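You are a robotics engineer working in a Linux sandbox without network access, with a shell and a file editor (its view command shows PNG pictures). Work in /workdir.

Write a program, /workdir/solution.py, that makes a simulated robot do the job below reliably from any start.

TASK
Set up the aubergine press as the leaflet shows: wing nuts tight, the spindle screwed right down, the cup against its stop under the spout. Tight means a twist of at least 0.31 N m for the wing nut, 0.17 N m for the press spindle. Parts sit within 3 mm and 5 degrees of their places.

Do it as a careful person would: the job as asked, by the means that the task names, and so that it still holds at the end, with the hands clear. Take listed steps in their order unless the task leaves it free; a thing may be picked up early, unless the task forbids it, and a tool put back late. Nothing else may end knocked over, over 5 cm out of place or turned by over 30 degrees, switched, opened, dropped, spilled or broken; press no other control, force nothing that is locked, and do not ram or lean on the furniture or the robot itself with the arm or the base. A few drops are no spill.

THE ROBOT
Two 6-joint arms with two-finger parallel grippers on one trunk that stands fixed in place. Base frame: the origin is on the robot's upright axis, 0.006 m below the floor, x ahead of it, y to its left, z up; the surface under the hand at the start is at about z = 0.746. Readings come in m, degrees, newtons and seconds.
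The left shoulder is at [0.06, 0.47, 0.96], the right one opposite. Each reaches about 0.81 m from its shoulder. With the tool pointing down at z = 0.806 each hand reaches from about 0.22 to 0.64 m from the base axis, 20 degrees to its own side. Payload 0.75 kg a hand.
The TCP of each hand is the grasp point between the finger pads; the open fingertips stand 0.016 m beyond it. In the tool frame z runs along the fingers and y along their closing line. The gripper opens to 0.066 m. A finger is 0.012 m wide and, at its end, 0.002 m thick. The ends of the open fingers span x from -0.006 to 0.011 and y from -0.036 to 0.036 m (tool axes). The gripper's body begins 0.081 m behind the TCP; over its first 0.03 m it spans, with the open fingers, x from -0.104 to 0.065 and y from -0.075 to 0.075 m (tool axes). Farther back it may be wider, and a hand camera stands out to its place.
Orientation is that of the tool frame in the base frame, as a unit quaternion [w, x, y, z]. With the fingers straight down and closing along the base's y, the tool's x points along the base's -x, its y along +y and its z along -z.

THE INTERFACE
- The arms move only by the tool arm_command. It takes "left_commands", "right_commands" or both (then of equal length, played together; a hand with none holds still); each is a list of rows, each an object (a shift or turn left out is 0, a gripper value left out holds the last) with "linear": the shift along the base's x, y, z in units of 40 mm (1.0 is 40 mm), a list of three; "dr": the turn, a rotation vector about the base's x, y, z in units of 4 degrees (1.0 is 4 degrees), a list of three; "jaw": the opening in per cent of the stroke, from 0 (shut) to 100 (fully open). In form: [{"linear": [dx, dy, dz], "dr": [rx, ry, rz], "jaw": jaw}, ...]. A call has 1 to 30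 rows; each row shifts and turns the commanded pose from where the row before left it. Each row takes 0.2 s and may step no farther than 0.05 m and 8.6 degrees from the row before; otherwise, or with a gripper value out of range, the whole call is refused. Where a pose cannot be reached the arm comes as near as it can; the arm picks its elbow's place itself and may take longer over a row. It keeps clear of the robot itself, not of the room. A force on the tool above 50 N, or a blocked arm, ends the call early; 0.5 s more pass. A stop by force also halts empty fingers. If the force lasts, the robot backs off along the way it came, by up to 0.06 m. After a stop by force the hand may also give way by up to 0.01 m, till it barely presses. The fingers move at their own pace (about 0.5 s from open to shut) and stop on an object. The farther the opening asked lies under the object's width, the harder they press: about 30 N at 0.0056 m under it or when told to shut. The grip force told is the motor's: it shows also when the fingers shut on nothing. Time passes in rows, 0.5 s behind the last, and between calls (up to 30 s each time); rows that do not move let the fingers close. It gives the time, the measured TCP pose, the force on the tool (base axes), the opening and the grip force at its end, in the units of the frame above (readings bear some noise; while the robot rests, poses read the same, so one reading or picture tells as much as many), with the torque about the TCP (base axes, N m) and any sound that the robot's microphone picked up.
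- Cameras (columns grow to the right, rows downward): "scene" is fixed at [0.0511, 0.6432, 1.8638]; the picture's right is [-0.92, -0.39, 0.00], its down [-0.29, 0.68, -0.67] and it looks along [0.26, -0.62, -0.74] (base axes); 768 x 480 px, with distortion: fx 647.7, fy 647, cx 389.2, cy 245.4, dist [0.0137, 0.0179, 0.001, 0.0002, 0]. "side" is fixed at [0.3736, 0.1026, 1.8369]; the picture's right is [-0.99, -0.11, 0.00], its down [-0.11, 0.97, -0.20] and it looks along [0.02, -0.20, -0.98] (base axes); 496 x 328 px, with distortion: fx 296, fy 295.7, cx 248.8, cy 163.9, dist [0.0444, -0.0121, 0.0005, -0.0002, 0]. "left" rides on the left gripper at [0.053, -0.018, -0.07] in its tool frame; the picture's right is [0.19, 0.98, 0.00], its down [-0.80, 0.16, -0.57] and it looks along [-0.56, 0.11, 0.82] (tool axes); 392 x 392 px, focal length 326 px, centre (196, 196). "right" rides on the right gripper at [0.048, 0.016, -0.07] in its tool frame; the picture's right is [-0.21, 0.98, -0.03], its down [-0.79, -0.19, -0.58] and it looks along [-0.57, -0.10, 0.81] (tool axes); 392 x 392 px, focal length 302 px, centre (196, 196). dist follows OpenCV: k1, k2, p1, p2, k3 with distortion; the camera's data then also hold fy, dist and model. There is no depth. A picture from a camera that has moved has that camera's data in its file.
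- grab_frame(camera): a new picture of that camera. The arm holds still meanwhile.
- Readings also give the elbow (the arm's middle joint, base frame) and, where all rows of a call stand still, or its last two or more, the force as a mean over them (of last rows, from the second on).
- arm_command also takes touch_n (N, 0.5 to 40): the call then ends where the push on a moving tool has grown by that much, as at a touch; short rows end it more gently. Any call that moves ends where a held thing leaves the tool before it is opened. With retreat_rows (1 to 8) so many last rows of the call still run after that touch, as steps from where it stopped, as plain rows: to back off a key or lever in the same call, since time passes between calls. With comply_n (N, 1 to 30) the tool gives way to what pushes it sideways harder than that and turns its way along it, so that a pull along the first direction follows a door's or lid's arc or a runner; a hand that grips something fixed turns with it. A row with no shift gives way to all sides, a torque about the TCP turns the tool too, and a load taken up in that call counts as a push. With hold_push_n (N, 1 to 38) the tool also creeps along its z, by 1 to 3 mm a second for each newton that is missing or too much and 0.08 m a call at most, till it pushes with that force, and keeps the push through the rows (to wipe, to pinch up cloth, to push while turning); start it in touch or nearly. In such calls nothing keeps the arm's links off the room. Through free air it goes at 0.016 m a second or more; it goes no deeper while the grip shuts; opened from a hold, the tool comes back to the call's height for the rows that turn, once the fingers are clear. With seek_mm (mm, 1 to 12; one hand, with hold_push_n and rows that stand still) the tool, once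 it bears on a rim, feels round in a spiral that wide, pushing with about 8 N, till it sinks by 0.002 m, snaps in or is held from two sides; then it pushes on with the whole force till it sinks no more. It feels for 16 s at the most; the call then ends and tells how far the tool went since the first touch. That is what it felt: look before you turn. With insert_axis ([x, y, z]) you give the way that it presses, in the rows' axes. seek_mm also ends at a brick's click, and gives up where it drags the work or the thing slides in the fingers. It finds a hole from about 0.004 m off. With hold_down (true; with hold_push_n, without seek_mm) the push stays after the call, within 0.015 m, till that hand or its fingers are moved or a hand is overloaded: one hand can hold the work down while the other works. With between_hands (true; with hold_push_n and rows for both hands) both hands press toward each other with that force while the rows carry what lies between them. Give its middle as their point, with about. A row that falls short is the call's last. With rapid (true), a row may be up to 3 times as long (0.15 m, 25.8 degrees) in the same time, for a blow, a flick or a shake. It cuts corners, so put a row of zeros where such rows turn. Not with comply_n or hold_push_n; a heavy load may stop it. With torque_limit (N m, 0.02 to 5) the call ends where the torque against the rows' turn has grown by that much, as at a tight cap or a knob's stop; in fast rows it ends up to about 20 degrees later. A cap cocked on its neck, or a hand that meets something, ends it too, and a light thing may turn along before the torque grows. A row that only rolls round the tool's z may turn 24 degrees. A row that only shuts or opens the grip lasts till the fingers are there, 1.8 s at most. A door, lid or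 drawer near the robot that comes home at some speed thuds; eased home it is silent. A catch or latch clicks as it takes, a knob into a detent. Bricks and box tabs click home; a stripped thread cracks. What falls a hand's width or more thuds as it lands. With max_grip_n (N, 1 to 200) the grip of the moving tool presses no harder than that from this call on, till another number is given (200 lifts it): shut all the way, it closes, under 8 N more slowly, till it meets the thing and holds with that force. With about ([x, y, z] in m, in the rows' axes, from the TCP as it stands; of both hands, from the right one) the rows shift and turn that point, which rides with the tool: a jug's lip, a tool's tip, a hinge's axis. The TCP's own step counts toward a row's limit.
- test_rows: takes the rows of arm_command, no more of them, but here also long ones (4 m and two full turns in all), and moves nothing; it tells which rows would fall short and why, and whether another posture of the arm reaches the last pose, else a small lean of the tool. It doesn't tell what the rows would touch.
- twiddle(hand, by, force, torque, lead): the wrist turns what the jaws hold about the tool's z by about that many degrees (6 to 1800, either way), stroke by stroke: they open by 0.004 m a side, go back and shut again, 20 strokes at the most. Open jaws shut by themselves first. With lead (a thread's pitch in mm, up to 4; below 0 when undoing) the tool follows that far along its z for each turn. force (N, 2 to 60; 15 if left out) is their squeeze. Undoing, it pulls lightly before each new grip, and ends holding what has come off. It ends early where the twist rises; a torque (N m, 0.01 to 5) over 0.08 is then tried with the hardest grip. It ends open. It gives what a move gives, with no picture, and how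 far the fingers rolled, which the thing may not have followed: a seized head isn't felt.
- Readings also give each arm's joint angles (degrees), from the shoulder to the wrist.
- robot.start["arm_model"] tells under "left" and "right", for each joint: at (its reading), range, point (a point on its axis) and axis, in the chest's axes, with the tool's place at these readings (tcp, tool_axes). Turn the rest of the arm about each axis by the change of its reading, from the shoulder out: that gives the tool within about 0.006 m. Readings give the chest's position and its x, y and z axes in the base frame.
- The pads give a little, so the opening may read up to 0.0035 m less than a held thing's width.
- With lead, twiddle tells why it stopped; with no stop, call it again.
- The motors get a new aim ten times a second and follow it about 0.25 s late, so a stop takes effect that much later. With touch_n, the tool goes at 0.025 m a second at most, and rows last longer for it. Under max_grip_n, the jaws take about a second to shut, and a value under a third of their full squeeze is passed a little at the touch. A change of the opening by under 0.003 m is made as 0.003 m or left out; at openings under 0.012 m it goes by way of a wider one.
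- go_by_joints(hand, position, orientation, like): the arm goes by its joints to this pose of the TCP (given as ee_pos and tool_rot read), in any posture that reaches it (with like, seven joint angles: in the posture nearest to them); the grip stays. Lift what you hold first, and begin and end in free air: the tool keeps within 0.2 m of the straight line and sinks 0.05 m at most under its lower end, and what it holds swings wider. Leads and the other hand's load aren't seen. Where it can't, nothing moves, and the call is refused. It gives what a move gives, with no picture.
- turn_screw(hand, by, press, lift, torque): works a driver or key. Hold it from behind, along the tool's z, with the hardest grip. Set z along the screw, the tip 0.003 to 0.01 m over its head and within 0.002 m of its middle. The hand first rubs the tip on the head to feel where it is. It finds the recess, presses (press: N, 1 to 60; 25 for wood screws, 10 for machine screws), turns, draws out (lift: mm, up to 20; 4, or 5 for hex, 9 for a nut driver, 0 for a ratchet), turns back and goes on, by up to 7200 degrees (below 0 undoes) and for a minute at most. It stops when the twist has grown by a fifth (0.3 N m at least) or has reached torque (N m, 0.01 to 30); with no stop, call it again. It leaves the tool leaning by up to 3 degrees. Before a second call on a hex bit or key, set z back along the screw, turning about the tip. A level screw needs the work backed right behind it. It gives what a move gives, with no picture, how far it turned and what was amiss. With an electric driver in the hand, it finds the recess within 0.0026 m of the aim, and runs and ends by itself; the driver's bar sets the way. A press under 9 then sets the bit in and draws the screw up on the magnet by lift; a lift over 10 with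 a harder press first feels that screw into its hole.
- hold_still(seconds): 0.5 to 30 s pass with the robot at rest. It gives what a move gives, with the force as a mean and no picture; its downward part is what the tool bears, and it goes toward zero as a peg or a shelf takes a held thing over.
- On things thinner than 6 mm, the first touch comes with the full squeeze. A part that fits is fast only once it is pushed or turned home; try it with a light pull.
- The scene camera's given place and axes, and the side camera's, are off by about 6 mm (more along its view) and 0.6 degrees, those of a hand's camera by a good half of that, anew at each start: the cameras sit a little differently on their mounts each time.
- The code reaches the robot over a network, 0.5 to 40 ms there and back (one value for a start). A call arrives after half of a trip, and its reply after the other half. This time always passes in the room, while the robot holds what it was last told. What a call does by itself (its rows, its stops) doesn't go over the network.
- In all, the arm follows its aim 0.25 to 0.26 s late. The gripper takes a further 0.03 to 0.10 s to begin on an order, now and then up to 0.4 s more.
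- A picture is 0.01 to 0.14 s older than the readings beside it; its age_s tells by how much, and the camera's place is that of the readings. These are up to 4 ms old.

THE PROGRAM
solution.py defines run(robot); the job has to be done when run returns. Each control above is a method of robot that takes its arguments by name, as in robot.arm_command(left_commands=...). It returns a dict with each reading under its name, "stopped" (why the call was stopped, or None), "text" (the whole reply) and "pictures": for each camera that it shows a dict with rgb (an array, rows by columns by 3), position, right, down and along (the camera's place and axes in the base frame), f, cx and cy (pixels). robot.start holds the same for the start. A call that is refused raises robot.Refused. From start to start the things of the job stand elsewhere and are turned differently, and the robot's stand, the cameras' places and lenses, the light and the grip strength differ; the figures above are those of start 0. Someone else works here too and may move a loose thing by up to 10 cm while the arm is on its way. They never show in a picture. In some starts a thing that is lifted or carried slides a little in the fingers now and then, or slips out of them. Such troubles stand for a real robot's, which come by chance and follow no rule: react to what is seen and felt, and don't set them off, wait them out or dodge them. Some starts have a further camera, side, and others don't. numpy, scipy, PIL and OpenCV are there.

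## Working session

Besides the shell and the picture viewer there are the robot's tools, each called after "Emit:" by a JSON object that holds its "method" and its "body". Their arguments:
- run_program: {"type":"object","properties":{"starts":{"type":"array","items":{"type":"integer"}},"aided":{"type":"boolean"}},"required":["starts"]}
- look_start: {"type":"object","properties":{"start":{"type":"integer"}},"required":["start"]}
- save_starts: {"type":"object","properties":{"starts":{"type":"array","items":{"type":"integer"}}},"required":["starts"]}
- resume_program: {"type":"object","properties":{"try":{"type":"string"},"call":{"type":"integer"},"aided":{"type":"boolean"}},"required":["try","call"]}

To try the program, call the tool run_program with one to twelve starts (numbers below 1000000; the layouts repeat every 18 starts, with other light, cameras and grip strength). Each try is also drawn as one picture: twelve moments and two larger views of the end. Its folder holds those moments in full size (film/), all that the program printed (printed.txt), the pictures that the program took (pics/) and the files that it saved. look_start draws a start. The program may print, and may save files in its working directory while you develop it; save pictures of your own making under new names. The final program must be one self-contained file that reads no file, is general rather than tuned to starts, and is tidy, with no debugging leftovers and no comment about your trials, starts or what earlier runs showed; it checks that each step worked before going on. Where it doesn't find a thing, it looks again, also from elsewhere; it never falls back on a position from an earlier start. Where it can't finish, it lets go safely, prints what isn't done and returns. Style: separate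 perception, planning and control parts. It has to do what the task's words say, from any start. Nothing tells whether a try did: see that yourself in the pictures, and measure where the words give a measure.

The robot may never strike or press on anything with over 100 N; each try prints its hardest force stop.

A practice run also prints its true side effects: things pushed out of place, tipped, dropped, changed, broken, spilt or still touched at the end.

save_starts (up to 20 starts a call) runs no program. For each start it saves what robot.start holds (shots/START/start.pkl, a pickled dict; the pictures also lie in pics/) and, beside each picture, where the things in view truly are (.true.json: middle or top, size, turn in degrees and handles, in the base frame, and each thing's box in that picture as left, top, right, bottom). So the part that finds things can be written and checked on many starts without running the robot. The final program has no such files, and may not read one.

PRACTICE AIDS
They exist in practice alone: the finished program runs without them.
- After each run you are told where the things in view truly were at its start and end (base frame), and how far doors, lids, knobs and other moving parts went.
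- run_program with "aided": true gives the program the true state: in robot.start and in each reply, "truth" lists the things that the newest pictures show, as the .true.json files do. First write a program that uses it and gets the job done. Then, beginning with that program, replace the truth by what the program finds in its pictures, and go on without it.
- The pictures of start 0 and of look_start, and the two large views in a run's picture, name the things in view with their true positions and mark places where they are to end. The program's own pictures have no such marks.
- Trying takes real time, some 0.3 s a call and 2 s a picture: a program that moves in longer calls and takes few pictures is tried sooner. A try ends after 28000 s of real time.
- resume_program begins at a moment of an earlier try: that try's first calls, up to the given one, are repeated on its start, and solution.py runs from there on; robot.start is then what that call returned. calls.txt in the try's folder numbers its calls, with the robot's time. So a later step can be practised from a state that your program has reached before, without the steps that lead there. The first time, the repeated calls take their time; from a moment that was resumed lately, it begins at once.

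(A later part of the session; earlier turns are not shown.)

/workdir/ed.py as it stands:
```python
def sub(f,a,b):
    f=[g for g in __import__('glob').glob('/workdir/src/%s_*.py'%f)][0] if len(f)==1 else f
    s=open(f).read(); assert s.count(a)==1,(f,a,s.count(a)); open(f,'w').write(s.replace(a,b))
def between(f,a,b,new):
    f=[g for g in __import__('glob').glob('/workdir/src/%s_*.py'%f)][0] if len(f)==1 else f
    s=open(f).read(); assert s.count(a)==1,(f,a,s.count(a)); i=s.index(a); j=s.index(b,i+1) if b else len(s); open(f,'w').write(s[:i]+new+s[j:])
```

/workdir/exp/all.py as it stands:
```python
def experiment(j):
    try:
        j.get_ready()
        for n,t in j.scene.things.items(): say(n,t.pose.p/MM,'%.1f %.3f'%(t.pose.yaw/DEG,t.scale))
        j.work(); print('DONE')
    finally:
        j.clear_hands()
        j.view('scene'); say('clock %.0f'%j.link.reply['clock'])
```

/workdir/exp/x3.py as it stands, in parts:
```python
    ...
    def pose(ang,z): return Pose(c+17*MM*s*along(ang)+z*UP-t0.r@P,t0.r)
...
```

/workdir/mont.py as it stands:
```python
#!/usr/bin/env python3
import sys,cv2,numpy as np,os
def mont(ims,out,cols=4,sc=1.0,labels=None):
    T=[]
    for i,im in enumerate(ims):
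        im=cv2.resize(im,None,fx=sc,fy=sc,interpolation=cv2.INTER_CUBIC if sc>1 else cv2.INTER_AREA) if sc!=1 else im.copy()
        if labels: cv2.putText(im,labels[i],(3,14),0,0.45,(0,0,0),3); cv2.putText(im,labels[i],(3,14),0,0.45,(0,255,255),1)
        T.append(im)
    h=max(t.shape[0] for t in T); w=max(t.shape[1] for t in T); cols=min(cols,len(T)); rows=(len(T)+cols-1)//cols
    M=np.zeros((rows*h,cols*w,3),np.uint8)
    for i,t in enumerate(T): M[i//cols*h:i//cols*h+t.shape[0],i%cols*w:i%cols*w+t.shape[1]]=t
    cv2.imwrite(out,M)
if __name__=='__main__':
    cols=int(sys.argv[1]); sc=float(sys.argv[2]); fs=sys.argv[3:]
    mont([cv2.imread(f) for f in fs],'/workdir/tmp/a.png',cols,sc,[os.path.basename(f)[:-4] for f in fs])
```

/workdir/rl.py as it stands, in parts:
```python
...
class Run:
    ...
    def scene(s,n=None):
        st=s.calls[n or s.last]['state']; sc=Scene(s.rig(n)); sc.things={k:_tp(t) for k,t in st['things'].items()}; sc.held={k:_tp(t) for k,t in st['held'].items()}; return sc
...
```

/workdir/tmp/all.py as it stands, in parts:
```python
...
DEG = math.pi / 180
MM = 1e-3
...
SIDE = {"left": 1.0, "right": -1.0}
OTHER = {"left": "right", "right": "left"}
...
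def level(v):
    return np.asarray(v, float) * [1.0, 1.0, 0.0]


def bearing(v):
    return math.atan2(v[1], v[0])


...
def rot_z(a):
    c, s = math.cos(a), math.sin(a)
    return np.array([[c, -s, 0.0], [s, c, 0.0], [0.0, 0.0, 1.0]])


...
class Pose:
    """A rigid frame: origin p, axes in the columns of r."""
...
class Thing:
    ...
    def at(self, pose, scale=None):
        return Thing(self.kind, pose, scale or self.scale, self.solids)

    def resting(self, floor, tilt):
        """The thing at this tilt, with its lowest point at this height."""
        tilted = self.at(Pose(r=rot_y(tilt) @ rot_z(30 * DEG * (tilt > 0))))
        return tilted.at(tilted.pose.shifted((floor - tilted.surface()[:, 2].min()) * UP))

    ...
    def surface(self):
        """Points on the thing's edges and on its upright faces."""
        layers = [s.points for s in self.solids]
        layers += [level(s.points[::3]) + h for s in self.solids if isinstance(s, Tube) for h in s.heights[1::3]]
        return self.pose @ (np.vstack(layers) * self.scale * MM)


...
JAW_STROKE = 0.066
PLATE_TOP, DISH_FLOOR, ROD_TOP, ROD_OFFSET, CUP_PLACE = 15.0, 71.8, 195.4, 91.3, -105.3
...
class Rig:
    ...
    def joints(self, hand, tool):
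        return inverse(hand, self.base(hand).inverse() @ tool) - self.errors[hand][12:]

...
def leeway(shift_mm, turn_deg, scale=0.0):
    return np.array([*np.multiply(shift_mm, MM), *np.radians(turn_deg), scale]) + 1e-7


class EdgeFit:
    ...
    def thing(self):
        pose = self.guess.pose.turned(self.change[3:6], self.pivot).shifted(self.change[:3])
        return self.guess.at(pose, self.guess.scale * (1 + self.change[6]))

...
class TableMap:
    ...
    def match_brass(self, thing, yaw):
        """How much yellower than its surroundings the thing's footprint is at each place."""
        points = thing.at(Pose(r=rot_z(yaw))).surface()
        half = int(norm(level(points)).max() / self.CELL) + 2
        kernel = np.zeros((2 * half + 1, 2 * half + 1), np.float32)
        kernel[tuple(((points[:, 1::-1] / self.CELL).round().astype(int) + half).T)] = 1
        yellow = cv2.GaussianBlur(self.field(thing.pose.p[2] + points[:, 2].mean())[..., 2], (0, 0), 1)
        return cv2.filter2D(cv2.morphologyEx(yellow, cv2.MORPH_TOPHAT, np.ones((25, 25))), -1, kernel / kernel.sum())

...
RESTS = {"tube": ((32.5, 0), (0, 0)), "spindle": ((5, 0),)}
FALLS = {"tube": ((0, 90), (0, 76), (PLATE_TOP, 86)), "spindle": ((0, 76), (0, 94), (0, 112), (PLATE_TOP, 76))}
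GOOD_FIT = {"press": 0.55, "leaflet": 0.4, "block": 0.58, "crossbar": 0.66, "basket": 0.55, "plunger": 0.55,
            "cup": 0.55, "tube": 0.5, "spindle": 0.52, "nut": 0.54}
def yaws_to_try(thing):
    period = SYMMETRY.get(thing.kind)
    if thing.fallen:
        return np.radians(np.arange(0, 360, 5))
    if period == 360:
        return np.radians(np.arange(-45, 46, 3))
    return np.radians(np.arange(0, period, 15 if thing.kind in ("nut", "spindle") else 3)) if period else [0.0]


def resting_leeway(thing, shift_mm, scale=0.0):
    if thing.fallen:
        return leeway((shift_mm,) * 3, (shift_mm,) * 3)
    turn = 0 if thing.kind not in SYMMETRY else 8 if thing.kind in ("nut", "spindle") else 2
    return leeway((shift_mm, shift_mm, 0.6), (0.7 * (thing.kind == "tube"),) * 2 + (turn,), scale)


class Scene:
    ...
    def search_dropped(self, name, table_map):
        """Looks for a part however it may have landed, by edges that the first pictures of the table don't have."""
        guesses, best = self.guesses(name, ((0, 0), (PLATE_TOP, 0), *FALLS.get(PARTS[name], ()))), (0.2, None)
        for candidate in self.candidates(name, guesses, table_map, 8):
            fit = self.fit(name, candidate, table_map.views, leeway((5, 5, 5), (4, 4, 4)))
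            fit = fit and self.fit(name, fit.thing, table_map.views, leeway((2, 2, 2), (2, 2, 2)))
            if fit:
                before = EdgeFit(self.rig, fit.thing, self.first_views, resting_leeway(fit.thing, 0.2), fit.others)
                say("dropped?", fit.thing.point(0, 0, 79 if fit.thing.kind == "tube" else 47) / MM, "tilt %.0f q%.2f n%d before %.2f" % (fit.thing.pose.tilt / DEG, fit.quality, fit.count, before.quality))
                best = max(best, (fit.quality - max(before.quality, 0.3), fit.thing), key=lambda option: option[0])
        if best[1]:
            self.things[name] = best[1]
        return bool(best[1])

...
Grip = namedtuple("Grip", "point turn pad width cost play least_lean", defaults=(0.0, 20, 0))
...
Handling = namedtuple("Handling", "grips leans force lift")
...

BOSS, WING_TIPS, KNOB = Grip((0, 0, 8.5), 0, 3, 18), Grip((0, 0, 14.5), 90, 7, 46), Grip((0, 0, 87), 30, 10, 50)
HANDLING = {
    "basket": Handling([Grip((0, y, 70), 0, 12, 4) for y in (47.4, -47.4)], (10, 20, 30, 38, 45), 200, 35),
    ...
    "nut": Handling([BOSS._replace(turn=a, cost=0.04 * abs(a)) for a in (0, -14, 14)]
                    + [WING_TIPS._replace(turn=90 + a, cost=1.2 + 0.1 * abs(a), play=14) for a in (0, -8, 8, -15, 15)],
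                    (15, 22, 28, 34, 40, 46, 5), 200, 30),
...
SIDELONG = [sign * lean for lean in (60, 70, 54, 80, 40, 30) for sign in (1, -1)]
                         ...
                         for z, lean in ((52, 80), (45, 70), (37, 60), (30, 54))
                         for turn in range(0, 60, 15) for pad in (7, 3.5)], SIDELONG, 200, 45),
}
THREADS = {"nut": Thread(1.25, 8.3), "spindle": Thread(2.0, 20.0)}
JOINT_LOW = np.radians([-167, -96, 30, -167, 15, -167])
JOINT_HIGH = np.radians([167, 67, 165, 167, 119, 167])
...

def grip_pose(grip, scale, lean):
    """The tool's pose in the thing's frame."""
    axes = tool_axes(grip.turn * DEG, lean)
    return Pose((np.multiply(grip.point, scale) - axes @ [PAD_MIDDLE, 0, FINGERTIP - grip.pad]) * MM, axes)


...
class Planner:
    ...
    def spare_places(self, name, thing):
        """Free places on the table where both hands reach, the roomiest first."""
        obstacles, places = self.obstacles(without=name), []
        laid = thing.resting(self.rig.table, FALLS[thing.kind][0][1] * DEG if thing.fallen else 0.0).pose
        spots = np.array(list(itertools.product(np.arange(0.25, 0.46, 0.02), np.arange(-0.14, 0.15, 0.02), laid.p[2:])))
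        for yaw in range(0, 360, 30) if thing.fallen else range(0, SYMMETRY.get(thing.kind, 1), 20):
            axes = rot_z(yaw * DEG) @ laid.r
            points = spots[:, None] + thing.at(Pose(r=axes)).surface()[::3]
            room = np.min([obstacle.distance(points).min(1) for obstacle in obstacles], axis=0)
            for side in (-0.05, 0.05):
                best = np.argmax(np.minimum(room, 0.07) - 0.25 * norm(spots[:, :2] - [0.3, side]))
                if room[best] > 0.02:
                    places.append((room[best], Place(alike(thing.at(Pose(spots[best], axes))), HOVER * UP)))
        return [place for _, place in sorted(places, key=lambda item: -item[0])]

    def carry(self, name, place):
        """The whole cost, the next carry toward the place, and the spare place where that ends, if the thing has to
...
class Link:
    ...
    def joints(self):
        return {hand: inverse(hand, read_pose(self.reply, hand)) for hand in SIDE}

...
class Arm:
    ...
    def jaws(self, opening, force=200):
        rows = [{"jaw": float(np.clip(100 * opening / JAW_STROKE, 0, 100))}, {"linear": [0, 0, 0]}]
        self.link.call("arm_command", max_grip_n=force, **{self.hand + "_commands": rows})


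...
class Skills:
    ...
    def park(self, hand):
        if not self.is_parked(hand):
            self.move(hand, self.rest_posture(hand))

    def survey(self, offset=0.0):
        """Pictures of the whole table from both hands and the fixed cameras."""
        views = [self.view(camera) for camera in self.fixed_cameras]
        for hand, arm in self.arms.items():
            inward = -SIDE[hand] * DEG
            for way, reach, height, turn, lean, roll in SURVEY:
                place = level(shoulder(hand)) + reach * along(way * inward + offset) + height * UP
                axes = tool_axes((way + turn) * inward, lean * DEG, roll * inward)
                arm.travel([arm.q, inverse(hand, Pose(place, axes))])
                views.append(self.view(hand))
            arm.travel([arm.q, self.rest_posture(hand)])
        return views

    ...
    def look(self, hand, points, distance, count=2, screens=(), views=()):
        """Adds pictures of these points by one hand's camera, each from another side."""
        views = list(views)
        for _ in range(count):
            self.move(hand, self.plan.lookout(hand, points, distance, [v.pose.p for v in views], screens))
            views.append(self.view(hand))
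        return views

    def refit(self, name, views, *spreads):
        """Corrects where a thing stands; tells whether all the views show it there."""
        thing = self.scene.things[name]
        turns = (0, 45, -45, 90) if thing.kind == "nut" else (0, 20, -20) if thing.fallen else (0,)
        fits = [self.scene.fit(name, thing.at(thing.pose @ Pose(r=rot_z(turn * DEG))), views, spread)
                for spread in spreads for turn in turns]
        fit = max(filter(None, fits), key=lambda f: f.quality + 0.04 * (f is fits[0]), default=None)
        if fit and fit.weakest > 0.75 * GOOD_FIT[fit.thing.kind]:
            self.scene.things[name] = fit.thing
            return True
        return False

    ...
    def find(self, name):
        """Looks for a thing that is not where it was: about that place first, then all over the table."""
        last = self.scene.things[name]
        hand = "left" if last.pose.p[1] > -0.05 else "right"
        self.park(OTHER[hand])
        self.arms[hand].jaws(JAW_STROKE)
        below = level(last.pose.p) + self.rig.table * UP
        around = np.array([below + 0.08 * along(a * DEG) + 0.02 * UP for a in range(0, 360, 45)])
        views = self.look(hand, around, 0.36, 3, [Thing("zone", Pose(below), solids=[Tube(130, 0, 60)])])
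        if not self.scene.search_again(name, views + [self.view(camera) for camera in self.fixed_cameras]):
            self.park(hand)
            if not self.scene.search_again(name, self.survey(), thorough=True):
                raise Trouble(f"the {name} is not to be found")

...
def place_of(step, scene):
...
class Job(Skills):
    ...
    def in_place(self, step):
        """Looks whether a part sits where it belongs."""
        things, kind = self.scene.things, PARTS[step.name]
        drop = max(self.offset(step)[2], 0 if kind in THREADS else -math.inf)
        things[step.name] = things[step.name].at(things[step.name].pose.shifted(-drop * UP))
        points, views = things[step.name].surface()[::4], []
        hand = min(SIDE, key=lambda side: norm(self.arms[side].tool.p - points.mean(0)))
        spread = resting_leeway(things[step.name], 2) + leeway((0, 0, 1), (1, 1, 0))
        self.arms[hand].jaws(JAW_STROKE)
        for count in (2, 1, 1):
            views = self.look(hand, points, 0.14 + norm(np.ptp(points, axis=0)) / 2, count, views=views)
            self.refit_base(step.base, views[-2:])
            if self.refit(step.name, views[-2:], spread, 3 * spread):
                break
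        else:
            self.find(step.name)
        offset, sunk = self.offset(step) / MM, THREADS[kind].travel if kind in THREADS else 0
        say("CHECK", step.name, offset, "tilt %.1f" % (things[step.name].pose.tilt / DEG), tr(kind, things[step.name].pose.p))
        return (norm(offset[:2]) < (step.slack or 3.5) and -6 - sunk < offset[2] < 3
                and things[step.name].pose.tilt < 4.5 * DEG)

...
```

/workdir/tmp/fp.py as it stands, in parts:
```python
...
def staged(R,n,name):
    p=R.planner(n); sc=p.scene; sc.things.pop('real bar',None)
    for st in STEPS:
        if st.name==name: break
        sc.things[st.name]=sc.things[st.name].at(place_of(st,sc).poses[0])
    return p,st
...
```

```bash
cd /workdir && cat dev/wrap.py rl.py; cat ov.sh lg.sh rg.sh; grep -n "def tool_axes" -A8 src/a_geom.py
```

```text
# ---- development wrapper ----
import pickle,time,base64,zlib,traceback
np.set_printoptions(precision=2,suppress=True,linewidth=220)
DEV=dict(calls=[],fits=[],views={},n=0,job=None,t0=time.time())
def _pt(t): return (t.kind,t.pose.p.copy(),t.pose.r.copy(),t.scale)
def _tp(t): return Thing(t[0],Pose(t[1],t[2]),t[3])
def _snap(j):
    return dict(mounts={k:(m.p,m.r) for k,m in j.rig.mounts.items()},errors={k:e.copy() for k,e in j.rig.errors.items()},table=j.rig.table,
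        things={k:_pt(t) for k,t in j.scene.things.items()},held={k:_pt(t) for k,t in j.scene.held.items()},
        arms={h:{k:(v.copy() if hasattr(v,'copy') else v) for k,v in vars(a).items() if k not in('link','rig')} for h,a in j.arms.items()},fixed=list(j.fixed_cameras),loose=set(j.scene.loose),origins={h:(n,p.p,p.r) for h,(n,p) in j.origins.items()})
def _restore(j,s):
    j.rig.mounts={k:Pose(*m) for k,m in s['mounts'].items()}; j.rig.errors=s['errors']; j.rig.table=s['table']
    j.scene.things.update({k:_tp(t) for k,t in s['things'].items()}); j.scene.held.update({k:_tp(t) for k,t in s['held'].items()})
    for h,a in j.arms.items(): vars(a).update(s['arms'][h])
    j.fixed_cameras=s['fixed']; j.scene.loose=s.get('loose',set(PARTS)); j.origins={h:(o[0],Pose(*o[1:])) for h,o in s.get('origins',{}).items()}
_LOG=open('say.txt','w')
def say(*a): print('[%d]'%DEV['n'],*a,flush=True,file=_LOG)
class _Robot:
    def __init__(s,r,start=None): s.r=r; s.start=start or r.start; s.Refused=r.Refused
    def __getattr__(s,name):
        def f(**k):
            if DEV['calls'] and DEV['job']:
                a=DEV['calls'][-1]['state']['arms']; st=DEV['calls'][-1]['state']=_snap(DEV['job'])
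                for h in a: st['arms'][h]={**a[h],'bias':st['arms'][h]['bias']}
            DEV['n']+=1
            where='>'.join(f.name for f in traceback.extract_stack()[4:-1] if f.name not in('call','send','<listcomp>'))
            try: r=getattr(s.r,name)(**k)
            except s.Refused as e: say('REFUSED',name,e); raise
            if r.get('stopped'): say('STOPPED',r['stopped'],where)
            if r.get('truth'): DEV['truth']={**DEV.get('truth',{}),'now':r['truth']}
            for l in r['text'].splitlines():
                if 'sound' in l or 'heard' in l: say('SOUND',l,where)
            small={**r,'pictures':{n:{a:b for a,b in p.items() if a!='rgb'} for n,p in (r.get('pictures') or {}).items()}}
            DEV['calls'].append(dict(n=DEV['n'],name=name,args=k,reply=small,where=where,state=_snap(DEV['job'])))
            return r
        return f
_vi=View.__init__
def _view_init(s,*a):
    _vi(s,*a); s.n=DEV['n']; DEV['views'][s.n]=(s.name,s.joints,s.openings)
View.__init__=_view_init
_fi=EdgeFit.__init__
def _fit_init(s,rig,guess,views,spread,others=(),hand=None):
    _fi(s,rig,guess,views,spread,others,hand)
    DEV['fits'].append(dict(n=DEV['n'],guess=_pt(guess),thing=_pt(s.thing),views=[v.n for v in views],spread=spread,others=[_pt(o) for o in others],hand=hand,quality=s.quality,count=s.count))
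    if len(views)<9: say('  fit#%d'%(len(DEV['fits'])-1),guess.kind,hand or '',[v.n for v in views],'q%.2f n%d'%(s.quality,s.count),'d',s.change[:3]/MM,s.change[3:6]/DEG)
EdgeFit.__init__=_fit_init
def run(robot):
    R=pickle.loads(zlib.decompress(base64.b64decode(RESUME))) if RESUME else None
    if R: R=R[min(R,key=lambda c:abs(c-robot.start['clock']))]
    j=DEV['job']=(globals().get('Job') or Skills)(_Robot(robot,R and {**R['reply'],**{k:v for k,v in robot.start.items()},'pictures':{}}))
    if R: _restore(j,R['state']); DEV['n']=R['n']
    try: experiment(j)
    except Exception as e: say(traceback.format_exc()); print('FAILED',DEV['n'],repr(e),'>'.join(f.name for f in traceback.extract_tb(e.__traceback__)[2:]))
    finally:
        say('real time %.0f s, cpu %.0f s'%(time.time()-DEV['t0'],time.process_time()))
        pickle.dump({k:DEV[k] for k in('calls','fits','views')},open('log.pkl','wb'))
TN={'basket':'basket','plunger':'plunger','tube':'tube','crossbar':'crossbar','nut':'nut','spindle':'spindle','cup':'cup','block':'block'}
def tr(kind,near=None):
    T=[t for t in DEV.get('truth',{}).get('now',[]) if kind in t['name']]
    if near is not None and T: T=[min(T,key=lambda t:norm(np.array([*t['centre'][:2],t['foot_top_z'][0]])-near))]
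    return ' ; '.join('%s yaw %s tilt %s z %s'%(t['centre'],t['yaw'],t['tilt'],t['foot_top_z'])+''.join(' %s=%s'%kv for kv in t.items() if kv[0] not in('name','centre','yaw','tilt','foot_top_z','size')) for t in T)
def self_text(a):
    r=a.link.reply; return 'head %.1f F %s T %s roll %.2f open %.1f'%(a.heading/DEG,r[a.hand+'_force'],r[a.hand+'_ft_torque'],-a.tool.r[:,2]@r[a.hand+'_ft_torque'],a.opening/MM)
def rng(j,h,tool,c):
    ok=lambda a: strain(j.rig.joints(h,tool.turned(a*DEG*UP,c)))<math.inf
    lo=hi=0
    while ok(lo-3) and lo>-180: lo-=3
    while ok(hi+3) and hi<180: hi+=3
    return lo,hi
def rep(j,h,tag,kind='nut',i=0):
    a=j.arms[h]; r=j.link.reply
    say(tag,tr(kind).split(';')[i],'F',r[h+'_force'],'T',r[h+'_ft_torque'],'open %.1f'%(a.opening/MM),'aim-q',(a.aim+a.band(a.q)[0]-a.q)/DEG)
"""run-log loader"""
from lib import *
def _tp(t): return Thing(t[0],Pose(t[1],t[2]),t[3])
class Run:
    def __init__(s,d):
        s.d=d=sorted(glob.glob(f'/workdir/runs/{d}'))[-1]; L=pickle.load(open(d+'/log.pkl','rb'))
        s.calls={c['n']:c for c in L['calls']}; s.fits=L['fits']; s.vi=L['views']; s.last=max(s.calls); s._v={}
        fs=[f for f in sorted(glob.glob(d+'/pics/*.png'),key=lambda f:int(os.path.basename(f).split('_')[0])) if not os.path.basename(f).startswith('000')]
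        ns=[n for n,c in s.calls.items() if c['name']=='grab_frame']; s.files=dict(zip(ns[::-1],fs[::-1]))
    def rig(s,n=None):
        st=s.calls[n or s.last]['state']; r=Rig({'pictures':{}}); r.mounts={k:Pose(*m) for k,m in st['mounts'].items()}; r.errors={k:e.copy() for k,e in st['errors'].items()}; r.table=st['table']; return r
    def scene(s,n=None):
        st=s.calls[n or s.last]['state']; sc=Scene(s.rig(n)); sc.things={k:_tp(t) for k,t in st['things'].items()}; sc.held={k:_tp(t) for k,t in st['held'].items()}; return sc
    def reply(s,n):
        while 'left_ee_pos' not in s.calls[n]['reply']: n-=1
        return s.calls[n]['reply']
    def q(s,n,h): return inverse(h,read_pose(s.reply(n),h))
    def planner(s,n):
        sc=s.scene(n); p=Planner(sc.rig,sc); p.note_arms({h:s.q(n,h) for h in SIDE},{h:s.reply(n)[h+'_opening'] for h in SIDE}); return p
    def view(s,n,rig=None):
        name,j,o=s.vi[n]; pic={**s.calls[n]['reply']['pictures'][name],'rgb':cv2.imread(s.files[n])[...,::-1]}
        v=(rig or s.rig()).view(name,pic,j,o); v.n=n; return v
    def views(s,a=0,b=10**9,rig=None): rig=rig or s.rig(); return [s.view(n,rig) for n in sorted(s.vi) if a<=n<=b]
    def truth(s,n,name=None):
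        T=s.calls[n]['reply'].get('truth') or []
        return [t for t in T if name is None or name in t['name']]
    def show(s,ns,cols=4,sc=1.0,out='tmp/a.png'): mont([cv2.imread(s.files[n]) for n in ns if n in s.files],out,cols,sc,[str(n) for n in ns if n in s.files])
def crop(v,things,size=400,centre=None,rad=None,raw=False,dots=True,others=()):
    if centre is None:
        p=things[0].surface(); px=v.project(p); ok=v.contains(px,0); px=px[ok] if ok.any() else v.centre[None]+[[-190,-190],[190,190]]; lo,hi=px.min(0),px.max(0); c=(lo+hi)/2; h=(hi-lo).max()*0.6+6
    else: c=v.project(centre); h=rad*v.f/v.pose.local(centre)[2]
    k=size/2/h; M=np.array([[k,0,size/2-k*c[0]],[0,k,size/2-k*c[1]]])
    im=cv2.warpAffine(v.rgb[...,::-1],M,(size,size),flags=cv2.INTER_CUBIC)
    im=(255*np.clip(im*(0.8/np.percentile(v.rgb.max(-1),90)),0,1)**0.75).astype(np.uint8); out=[im.copy()] if raw else []
    for th in things if dots else []:
        p,_=th.outline(v.pose.p)
        for o in list(things)+list(others):
            if o is not th and len(p): p=p[~o.hides(v.pose.p,p)]
        for q in v.project(p)*k+M[:,2]:
            if abs(q).max()<2000: cv2.circle(im,tuple((q*8).round().astype(int)),9,(0,255,0) if th is things[0] else (255,0,255),-1,cv2.LINE_AA,3)
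    cv2.putText(im,'%s %s'%(getattr(v,'n',''),v.name),(3,14),0,0.45,(0,255,255),1)
    return out+[im]
def showfits(R,ids,size=320,cols=4,raw=False,full=False):
    ims=[]
    for i in ids:
        f=R.fits[i]; rig=R.rig(f['n']); th=_tp(f['thing'])
        for n in f['views']:
            v=R.view(n,rig); t=th.at(rig.tool(f['hand'],v.joints[f['hand']])@th.pose) if f['hand'] else th
            o=crop(v,[t],size,raw=raw,others=[_tp(o) for o in f['others']],**(dict(centre=v.pose@[0,0,1],rad=196/v.f) if full else {})); cv2.putText(o[-1],'#%d q%.2f'%(i,f['quality']),(3,30),0,0.45,(0,255,255),1); ims+=o
    mont(ims,'tmp/a.png',cols)
#!/bin/bash
# overview of runs
for d in runs/$1*; do echo "#### $d"; grep "=====\|MISHAP\|STOPPED\|SOUND\|REACH\|blocked at\|REFUSED" $d/say.txt | sed 's/experiment>work>assemble>//; s/; the commanded pose is now the measured one//; s/(the readings are from after the stop)//; s/stopped in row [0-9]* //; s/the force on the tool passed its limit at//; s/>persist><lambda>//; s/>travel>follow//; s/===== //; s/ clock//; s/  */ /g' | awk '{k=$0; sub(/^\[[0-9]+\] /,"",k); if(k==p){n++}else{if(p!="")printf("%s%s | ",f,(n>1?" x" n:"")); p=k; f=$0; n=1}} END{print f}' | cut -c1-${2:-1500}; done
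#!/bin/bash
# lg.sh RUN FROMPATTERN [TOPATTERN]
sed -n "/$2/,/${3:-real time}/p" runs/$1/say.txt | grep "^\[" | sed 's/experiment>work>assemble>//; s/; the commanded pose is now the measured one//; s/(the readings are from after the stop)//; s/stopped in //; s/  */ /g'
#!/bin/bash
# rg.sh RUN FROMCALL TOCALL : log lines of a range of calls
awk -v a=$2 -v b=$3 '/^\[[0-9]+\]/{n=substr($1,2,length($1)-2)+0; if(n>=a&&n<=b)print}' runs/$1/say.txt | sed 's/experiment>work>assemble>//; s/; the commanded pose is now the measured one//; s/(the readings are from after the stop)//; s/stopped in //; s/  */ /g'
125:def tool_axes(heading, lean, roll=0.0):
126-    """Fingers leaning from straight down toward the heading; without roll they close level."""
127-    return rot_z(heading) @ rot_y(math.pi - lean) @ rot_z(roll)
128-
129-
130-def shoulder(hand):
131-    return np.array([0.06, 0.47 * SIDE[hand], 0.96])
132-
133-
```

```bash
cd /workdir && sed -n '/^def experiment/,$p' exp/drop2.py; cat tmp/fd.py | head -40; grep -h "left the\|leaves" runs/03[0-6]*/say.txt | cut -c1-220 | sort | uniq -c | sort -rn | head -30
```

```text
def experiment(j):
    DROP['rnd']=np.random.default_rng(int(j.link.reply['pictures']['scene']['rgb'].sum())); DROP['rows']=(6,14)
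    try:
        j.get_ready(); j.tighten=lambda step: None
        DROP['todo']={'second tube':1,'spindle':1,'first tube':int(DROP['rnd'].integers(2))}
        j.deal(STEPS[2],STEPS[3])
        for step in (STEPS[2],STEPS[3],STEPS[4],STEPS[7]):
            say("=====", step.name, "clock %.0f" % j.link.reply["clock"])
            j.assemble(step); j.scene.loose.remove(step.name); print(step.name,'ok')
        print('DONE')
    finally:
        j.clear_hands()
        j.view('scene'); say('clock %.0f'%j.link.reply['clock'])
from rl import *
import re,time
def cases(pat='034*'):
    for d in sorted(glob.glob('runs/'+pat)):
        R=Run(os.path.basename(d))
        for l in open(d+'/say.txt'):
            m=re.match(r'\[(\d+)\] DATA (.*?) (\[.*?\]) (\[.*?\])',l)
            if m:
                n,name,V,W=int(m[1]),m[2],eval(m[3]),eval(m[4])
                T=[t for t in R.truth(n+1,PARTS[name])]
                yield R,n,name,V,W,T
def mid(t): return t.point(0,0,79 if t.kind=='tube' else 47.4)
      6 [75] MISHAP the right arm was stopped: the held thing left the tool
      2 [77] MISHAP the right arm was stopped: the held thing left the tool
      2 [76] MISHAP the right arm was stopped: the held thing left the tool
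      2 [163] MISHAP the right arm was stopped: the held thing left the tool
      2 [161] MISHAP the right arm was stopped: the held thing left the tool
      2 [160] MISHAP the right arm was stopped: the held thing left the tool
      1 [74] MISHAP the right arm was stopped: the held thing left the tool
      1 [711] MISHAP the left arm was stopped: stopped in row 10 (left hand): the held thing left the tool; the commanded pose is now the measured one
      1 [710] STOPPED stopped in row 10 (left hand): the held thing left the tool; the commanded pose is now the measured one experiment>work>assemble>bring>insert>move>persist><lambda>>travel>follow
      1 [466] MISHAP the right arm was stopped: the held thing left the tool
      1 [463] MISHAP the right arm was stopped: the held thing left the tool
      1 [443] MISHAP the right arm was stopped: the held thing left the tool
      1 [373] MISHAP the right arm was stopped: the held thing left the tool
      1 [360] MISHAP the right arm was stopped: stopped in row 8 (right hand): the held thing left the tool; the commanded pose is now the measured one
      1 [359] STOPPED stopped in row 8 (right hand): the held thing left the tool; the commanded pose is now the measured one experiment>work>assemble>bring>insert>move>persist><lambda>>travel>follow>g
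      1 [351] MISHAP the right arm was stopped: the held thing left the tool
      1 [349] MISHAP the right arm was stopped: the held thing left the tool
      1 [326] MISHAP the right arm was stopped: stopped in row 8 (right hand): the held thing left the tool; the commanded pose is now the measured one
      1 [325] STOPPED stopped in row 8 (right hand): the held thing left the tool; the commanded pose is now the measured one experiment>work>assemble>bring>insert>move>persist><lambda>>travel>follow>g
      1 [325] MISHAP the right arm was stopped: stopped in row 11 (right hand): the held thing left the tool; the commanded pose is now the measured one
      1 [324] STOPPED stopped in row 11 (right hand): the held thing left the tool; the commanded pose is now the measured one experiment>work>assemble>bring>hoist>lift>slide>persist><lambda>>travel>follow
      1 [291] MISHAP the right arm was stopped: the held thing left the tool
      1 [285] MISHAP the right arm was stopped: the held thing left the tool
      1 [280] MISHAP the left arm was stopped: stopped in row 9 (left hand): the held thing left the tool; the commanded pose is now the measured one
      1 [279] STOPPED stopped in row 9 (left hand): the held thing left the tool; the commanded pose is now the measured one experiment>work>assemble>bring>hoist>lift>slide>persist><lambda>>travel>follow
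      1 [272] MISHAP the right arm was stopped: the held thing left the tool
      1 [271] MISHAP the right arm was stopped: the held thing left the tool
      1 [268] MISHAP the left arm was stopped: stopped in row 8 (left hand): the held thing left the tool; the commanded pose is now the measured one
      1 [267] STOPPED stopped in row 8 (left hand): the held thing left the tool; the commanded pose is now the measured one experiment>work>assemble>bring>hoist>lift>slide>persist><lambda>>travel>follow
      1 [264] MISHAP the right arm was stopped: the held thing left the tool
```

```bash
cd /workdir && for f in $(grep -l "STOPPED.*held thing left" runs/*/say.txt); do echo "$f: $(grep "=====\|STOPPED.*held thing left" $f | grep -B1 STOPPED | sed 's/the commanded pose is now the measured one//; s/experiment>work>assemble>//; s/: the held thing left the tool;//' | cut -c1-90 | tr '\n' ' ') => $(tail -1 $(dirname $f)/printed.txt | cut -c1-60)"; done; ls -d runs/0[23]* | wc -l
```

```text
runs/014_start0/say.txt: [585] ===== second nut clock 1293 [599] STOPPED stopped in row 9 (left hand)  bring>take>lift>slide>travel>follow [706] STOPPED stopped in row 8 (right hand)  bring>insert>engage>slide>travel>follow  => FAILED 841 Trouble('the second nut is not to be found') work
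runs/014_start10/say.txt: [695] ===== second nut clock 1522 [1007] STOPPED stopped in row 27 (right hand)  tighten>screw_down>stroke>swing>travel>foll  => FAILED 1239 Trouble('the second nut is not to be found') wor
runs/014_start16/say.txt: [212] ===== second tube clock 441 [225] STOPPED stopped in row 10 (right hand)  bring>take>lift>slide>travel>follow  => FAILED 407 Halted('the left arm was stopped: out of reach') 
runs/014_start6/say.txt: [327] ===== crossbar clock 643 [347] STOPPED stopped in row 6 (right hand)  bring>insert>move>travel>follow [406] ===== first nut clock 788 [896] STOPPED stopped in row 7 (left hand)  tighten>screw_down>stroke>swing>travel>follow  => DONE
runs/014_start9/say.txt: [507] ===== first nut clock 999 [960] STOPPED stopped in row 4 (right hand)  tighten>screw_down>stroke>swing>travel>follow  => FAILED 1764 Trouble('the spindle binds before it is down') w
runs/022_start22/say.txt: [1798] ===== cup clock 2859 [1816] STOPPED stopped in row 8 (left hand)  bring>insert>move>persist><lambda>>travel>fol  => DONE
runs/022_start28/say.txt: [58] ===== basket clock 114 [72] STOPPED stopped in row 11 (left hand)  bring>take>lift>slide>persist><lambda>>travel>  => DONE
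runs/029_start19/say.txt: [326] ===== crossbar clock 628 [389] STOPPED stopped in row 7 (left hand)  bring>insert>move>persist><lambda>>travel>foll [419] STOPPED stopped in row 11 (left hand)  bring>hoist>lift>slide>persist><lambda>>trave  => DONE
runs/029_start25/say.txt: [367] ===== crossbar clock 724 [382] STOPPED stopped in row 6 (right hand)  bring>insert>move>persist><lambda>>travel>fol  => DONE
runs/030_start40/say.txt: [249] ===== plunger clock 487 [267] STOPPED stopped in row 8 (left hand)  bring>hoist>lift>slide>persist><lambda>>travel  => DONE
runs/030_start45/say.txt: [1082] ===== spindle clock 1690 [1096] STOPPED stopped in row 9 (right hand)  bring>hoist>lift>slide>persist><lambda>>trav  => DONE
runs/030_start49/say.txt: [110] ===== plunger clock 242 [181] STOPPED stopped in row 6 (right hand)  bring>insert>move>persist><lambda>>travel>fol  => DONE
runs/030_start51/say.txt: [224] ===== first tube clock 463 [279] STOPPED stopped in row 9 (left hand)  bring>hoist>lift>slide>persist><lambda>>travel  => DONE
runs/032_start60/say.txt: [309] ===== crossbar clock 622 [324] STOPPED stopped in row 11 (right hand)  bring>hoist>lift>slide>persist><lambda>>trav  => DONE
runs/032_start68/say.txt: [695] ===== second nut clock 1188 [710] STOPPED stopped in row 10 (left hand)  bring>insert>move>persist><lambda>>travel>fol  => DONE
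runs/036_start33/say.txt: [222] ===== first tube clock 442 [236] STOPPED stopped in row 10 (right hand)  bring>hoist>lift>slide>persist><lambda>>trav  => FAILED 1389 Trouble('the spindle is not to be found') work>a
runs/036_start36/say.txt: [309] ===== crossbar clock 598 [325] STOPPED stopped in row 8 (right hand)  bring>insert>move>persist><lambda>>travel>fol [359] STOPPED stopped in row 8 (right hand)  bring>insert>move>persist><lambda>>travel>fol  => FAILED 806 Trouble('no hand can carry the second nut from wh
84
```

```bash
cd /workdir && cat > tmp/e.py <<'EOF'
from ed import *
sub('b', "rot_z(30 * DEG * (tilt > 0))", "rot_z(90 * DEG * (tilt > 0))")
sub('d', """        points = thing.at(Pose(r=rot_z(yaw))).surface()
""", """        points = thing.at(Pose(r=rot_z(yaw) @ thing.pose.r)).surface()
""")
sub('e', """FALLS = {"tube": ((0, 90), (0, 76), (PLATE_TOP, 86)), "spindle": ((0, 76), (0, 94), (0, 112), (PLATE_TOP, 76))}
""", """FALLS = {"tube": ((0, 90), (0, 76), (PLATE_TOP, 86)), "spindle": ((0, 76), (0, 94), (0, 112), (PLATE_TOP, 76)),
         "nut": ((0, 90), (0, 120), (PLATE_TOP, 90), (PLATE_TOP, 120))}
""")
sub('e', """        return np.radians(np.arange(0, 360, 5))
""", """        return np.radians(np.arange(0, 360, 15 if thing.kind == "nut" else 5))
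""")
sub('e', """        return leeway((shift_mm,) * 3, (shift_mm,) * 3)
""", """        return free_leeway(thing, shift_mm)
""")
sub('e', """def resting_leeway(""", """def free_leeway(thing, shift_mm):
    return leeway((shift_mm,) * 3, (shift_mm * (3 if thing.kind == "nut" else 0.9),) * 3)


def resting_leeway(""")
sub('e', "leeway((5, 5, 5), (4, 4, 4)))", "free_leeway(candidate, 5))")
sub('e', "leeway((2, 2, 2), (2, 2, 2)))", "free_leeway(candidate, 2))")
sub('f', """                         for turn in range(0, 60, 15) for pad in (7, 3.5)], SIDELONG, 200, 45),
""", """                         for turn in range(0, 60, 15) for pad in (7, 3.5)], SIDELONG, 200, 45),
    "nut": Handling([WING_TIPS._replace(turn=90 + a, pad=pad, cost=0.3 * (6 - pad))
                     for a in (0, -8, 8, -16, 16) for pad in (6, 4, 2.5)], SIDELONG + [46, -46], 200, 30),
""")
sub('f', """BOSS, WING_TIPS, KNOB = Grip((0, 0, 8.5), 0, 3, 18), Grip((0, 0, 14.5), 90, 7, 46), Grip((0, 0, 87), 30, 10, 50)
""", """BOSS, WING_TIPS = Grip((0, 0, 8.5), 0, 3, 18), Grip((0, 0, 14.5), 90, 7, 46, play=14)
KNOB = Grip((0, 0, 87), 30, 10, 50)
""")
sub('f', ", play=14) for a in (0, -8, 8, -15, 15)]", ") for a in (0, -8, 8, -15, 15)]")
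sub('f', """        laid = thing.resting(self.rig.table, FALLS[thing.kind][0][1] * DEG if thing.fallen else 0.0).pose
""", """        laid = thing.resting(self.rig.table, spare_tilt(thing)).pose
""")
sub('f', """def grip_pose(""", """def spare_tilt(thing):
    \"\"\"The tilt at which a thing is set down on the way; a nut that is turned up a quarter turn drops onto its foot.\"\"\"
    if thing.kind == "nut":
        return max(thing.pose.tilt - 90 * DEG, 0.0)
    return FALLS[thing.kind][0][1] * DEG if thing.fallen else 0.0


def grip_pose(""")
sub('h', """turns = (0, 45, -45, 90) if thing.kind == "nut" else (0, 20, -20) if thing.fallen else (0,)""", """turns = (0, 20, -20) if thing.fallen else (0, 45, -45, 90) if thing.kind == "nut" else (0,)""")
sub('h', """        views = list(views)
        for _ in range(count):
""", """        views = list(views)
        if self.arms[hand].opening < JAW_STROKE - 4 * MM:
            self.arms[hand].jaws(JAW_STROKE)
        for _ in range(count):
""")
sub('h', """        self.park(OTHER[hand])
        self.arms[hand].jaws(JAW_STROKE)
        below =""", """        self.park(OTHER[hand])
        below =""")
sub('i', """        self.arms[hand].jaws(JAW_STROKE)
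        for count in""", """        for count in""")
EOF
PYTHONPATH=. python3 tmp/e.py; cat lib.py | head -30; ls runs | grep -v "^037" | tail -40 | tr '\n' ' '
```

```text
import glob,pickle,json,time,sys,os
_src=''.join(open(f).read() for f in sorted(glob.glob('/workdir/src/[a-z]_*.py')))
open('/workdir/tmp/all.py','w').write(_src)
exec(compile(_src,'/workdir/tmp/all.py','exec'))
np.set_printoptions(precision=2,suppress=True,linewidth=220)
from mont import mont
032_start55 032_start58 032_start60 032_start64 032_start65 032_start68 032_start71 033_start100 033_start101 033_start102 033_start103 033_start104 033_start105 033_start106 033_start107 033_start108 034_start0 034_start1 034_start2 034_start3 034_start4 034_start5 034_start6 034_start7 035_start1 035_start10 035_start12 035_start2 035_start3 035_start5 035_start8 035_start9 036_start27 036_start29 036_start30 036_start31 036_start32 036_start33 036_start36 036_start37 
```

```bash
cd /workdir && cat > tmp/e.py <<'EOF'
from ed import *
sub('h', """        if self.arms[hand].opening < JAW_STROKE - 4 * MM:
            self.arms[hand].jaws(JAW_STROKE)
""", """        self.arms[hand].jaws(JAW_STROKE)
""")
sub('h', """            inward = -SIDE[hand] * DEG
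""", """            inward = -SIDE[hand] * DEG
            arm.jaws(JAW_STROKE)
""")
EOF
PYTHONPATH=. python3 tmp/e.py
cat > tmp/np.py <<'EOF'
from tmp.fp import *
rnd=np.random.default_rng(int(sys.argv[1]))
for d in sorted(glob.glob('runs/036*'))[int(sys.argv[1])::2]:
    R=Run(os.path.basename(d))
    for k in range(4):
        name=('first nut','second nut')[k%2]
        p,st=staged(R,60,name); t=p.scene.things[name]; tilt=(90,120)[k//2]
        l=t.resting(p.rig.table,tilt*DEG).pose; roll=rnd.choice([-17,17])*(tilt==90)
        p.scene.things[name]=t.at(Pose(level(t.pose.p)+l.p+[*rnd.normal(0,0.015,2),0],rot_z(rnd.uniform(0,6.28))@l.r@rot_z(roll*DEG)))
        t=p.scene.things[name]
        t0=time.time(); cost,leg,spare=p.carry(name,place_of(st,p.scene))
        s='%s %s at %s tilt %d roll %d yaw %.0f: cost %.2f %.0f s'%(d[-7:],name,(t.pose.p/MM).round(),tilt,roll,bearing(t.pose.r[:,2])/DEG,cost,time.time()-t0)
        if cost<math.inf:
            h=leg.hold; a,b=leg.start@h.tool,leg.goal@h.tool
            s+=' %s %s turn %d pad %.1f take lean %.0f cant %.0f put lean %.0f'%('RELAY' if spare else '',h.hand,h.grip.turn,h.grip.pad,180-a.tilt/DEG,a.r[2,1]/DEG,180-b.tilt/DEG)
            s+=' q %s -> %s'%(np.degrees(p.rig.joints(h.hand,a)).round(),np.degrees(p.rig.joints(h.hand,b)).round())
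        print(s,flush=True)
EOF
(./py tmp/np.py 0 > tmp/o0 2>&1 &  ./py tmp/np.py 1 > tmp/o1 2>&1; wait); cat tmp/o0 tmp/o1
```

```text
start27 first nut at [454. 188. 757.] tilt 90 roll 17 yaw 6: cost 1.60 36 s  left turn 74 pad 6.0 take lean 10 cant 1 put lean 80 q [31. 48. 72. 11. 68. 33.] -> [ 57.  54.  55. -88.  50. 104.]
start27 second nut at [424. 139. 757.] tilt 90 roll 17 yaw -142: cost 1.55 36 s  right turn 74 pad 6.0 take lean 50 cant -1 put lean 40 q [ 67.  63.  58. -63.  26.  71.] -> [16. 35. 67. 37. 81. 80.]
start27 first nut at [445. 160. 761.] tilt 120 roll 0 yaw -66: cost inf 34 s
start27 second nut at [433.  99. 761.] tilt 120 roll 0 yaw 12: cost 6.52 33 s RELAY left turn 74 pad 6.0 take lean 43 cant -14 put lean 51 q [28. 66. 48. 43. 88. 33.] -> [  52.   49.   87.   84.   41. -111.]
start30 first nut at [622. 295. 749.] tilt 90 roll 17 yaw -165: cost 1.03 4 s  left turn 74 pad 6.0 take lean 10 cant -1 put lean 80 q [20. 54. 62. -8. 54. 40.] -> [ 58.  56.  56. -92.  60. -69.]
start30 second nut at [500. 345. 749.] tilt 90 roll 17 yaw 10: cost 7.16 32 s RELAY left turn 74 pad 2.5 take lean 30 cant 1 put lean 60 q [12. 62. 51.  8. 94. 22.] -> [  52.   51.   92.   96.   43. -134.]
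start30 first nut at [623. 308. 753.] tilt 120 roll 0 yaw -139: cost 2.56 34 s  left turn 90 pad 6.0 take lean 40 cant -0 put lean 80 q [ 31.  55.  72. -53.  50. -74.] -> [ 57.  53.  61. -95.  56. 114.]
start30 second nut at [495. 318. 753.] tilt 120 roll 0 yaw -7: cost inf 31 s
start32 first nut at [571. 186. 741.] tilt 90 roll -17 yaw 140: cost 0.57 4 s  left turn 106 pad 6.0 take lean 20 cant 1 put lean 70 q [ 26.  48.  78.   9.  36. -17.] -> [ 55.  50.  60. -75.  64. -77.]
start32 second nut at [373. 251. 741.] tilt 90 roll 17 yaw -171: cost 6.43 33 s RELAY left turn 74 pad 4.0 take lean 44 cant -1 put lean 46 q [ 55.  32. 133. -96.  41. 159.] -> [ 44.  41. 109.  88.  40.  45.]
start32 first nut at [558. 199. 745.] tilt 120 roll 0 yaw -24: cost inf 32 s
start32 second nut at [397. 224. 745.] tilt 120 roll 0 yaw 116: cost 2.96 31 s RELAY left turn 90 pad 6.0 take lean 40 cant -0 put lean 50 q [ 21.  32. 131. 121.  31.  24.] -> [  51.   55.   77.   70.   51. -115.]
start36 first nut at [510. 165. 755.] tilt 90 roll 17 yaw -40: cost 6.47 34 s  left turn 82 pad 6.0 take lean 13 cant 9 put lean 80 q [ 38.  68.  33. -10.  89.   1.] -> [ 61.  64.  34. -84.  51.  94.]
start36 second nut at [669. 106. 755.] tilt 90 roll 17 yaw 30: cost inf 34 s
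start36 first nut at [504. 143. 760.] tilt 120 roll 0 yaw -45: cost inf 34 s
start36 second nut at [657.  57. 760.] tilt 120 roll 0 yaw 54: cost inf 34 s
start29 first nut at [547. 268. 756.] tilt 90 roll -17 yaw -19: cost inf 34 s
start29 second nut at [440. 338. 756.] tilt 90 roll 17 yaw -62: cost 4.06 35 s RELAY left turn 74 pad 6.0 take lean 50 cant -1 put lean 40 q [ 32.  59.  65. -22.  99. 157.] -> [ 49.  36. 109.  76.  33.  61.]
start29 first nut at [540. 268. 760.] tilt 120 roll 0 yaw -89: cost 2.04 34 s  left turn 98 pad 6.0 take lean 41 cant -7 put lean 80 q [ 38.  63.  52. -34.  86. 138.] -> [ 32.  40.  86. 129.  36.  42.]
start29 second nut at [435. 320. 760.] tilt 120 roll 0 yaw -76: cost 2.95 33 s RELAY left turn 90 pad 6.0 take lean 40 cant -0 put lean 50 q [ 36.  51.  79. -23.  82. -29.] -> [  53.   52.   79.   69.   48. -113.]
start31 first nut at [499. 295. 757.] tilt 90 roll -17 yaw 145: cost 0.79 4 s  left turn 106 pad 6.0 take lean 10 cant 1 put lean 80 q [ 21.  32. 104.   5.  31. -17.] -> [ 27.  37.  90. 117.  43.  47.]
start31 second nut at [422. 277. 757.] tilt 90 roll -17 yaw -90: cost 1.50 34 s  left turn 106 pad 6.0 take lean 30 cant -1 put lean 60 q [ 41.  43.  88. -21.  68. -38.] -> [ 54.  54.  41. -27.  26.  33.]
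start31 first nut at [509. 309. 761.] tilt 120 roll 0 yaw -14: cost inf 34 s
start31 second nut at [406. 278. 761.] tilt 120 roll 0 yaw 100: cost 2.78 32 s RELAY left turn 90 pad 6.0 take lean 40 cant -0 put lean 50 q [  8.  30. 128.  81.  36.  35.] -> [  53.   51.   80.   70.   47. -115.]
start33 first nut at [646. 257. 742.] tilt 90 roll 17 yaw -136: cost 1.97 33 s  left turn 82 pad 6.0 take lean 22 cant 9 put lean 70 q [ 26.  60.  54. -19.  53. -99.] -> [ 56.  57.  45. -73.  60.  91.]
start33 second nut at [448. 238. 742.] tilt 90 roll -17 yaw -30: cost inf 31 s
start33 first nut at [635. 200. 746.] tilt 120 roll 0 yaw 22: cost inf 31 s
start33 second nut at [455. 189. 746.] tilt 120 roll 0 yaw -147: cost 2.92 31 s RELAY left turn 90 pad 6.0 take lean 40 cant -0 put lean 50 q [ 53.  46.  93. -53.  53. -57.] -> [  52.   54.   77.   69.   51. -117.]
start37 first nut at [522. 390. 757.] tilt 90 roll 17 yaw -176: cost 0.71 3 s  left turn 74 pad 6.0 take lean 10 cant -1 put lean 80 q [ 11.  33. 103.  -2.  34.  11.] -> [ 23.  33.  99. 121.  48.  35.]
start37 second nut at [416. 362. 757.] tilt 90 roll -17 yaw -65: cost 0.97 4 s  left turn 106 pad 6.0 take lean 36 cant -1 put lean 54 q [ 29.  45.  87. -19.  79. -33.] -> [ 51.  50.  47. -27.  34.  30.]
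start37 first nut at [541. 379. 761.] tilt 120 roll 0 yaw -71: cost 1.42 3 s  left turn 90 pad 6.0 take lean 40 cant 0 put lean 80 q [ 23.  65.  48. -28.  95. 131.] -> [ 26.  31. 103. 131.  44.  29.]
start37 second nut at [408. 383. 761.] tilt 120 roll 0 yaw -52: cost 3.20 33 s RELAY left turn 90 pad 6.0 take lean 50 cant 0 put lean 40 q [ 26.  54.  78. -19.  95. 155.] -> [55. 51. 77. 53. 47. 74.]
```

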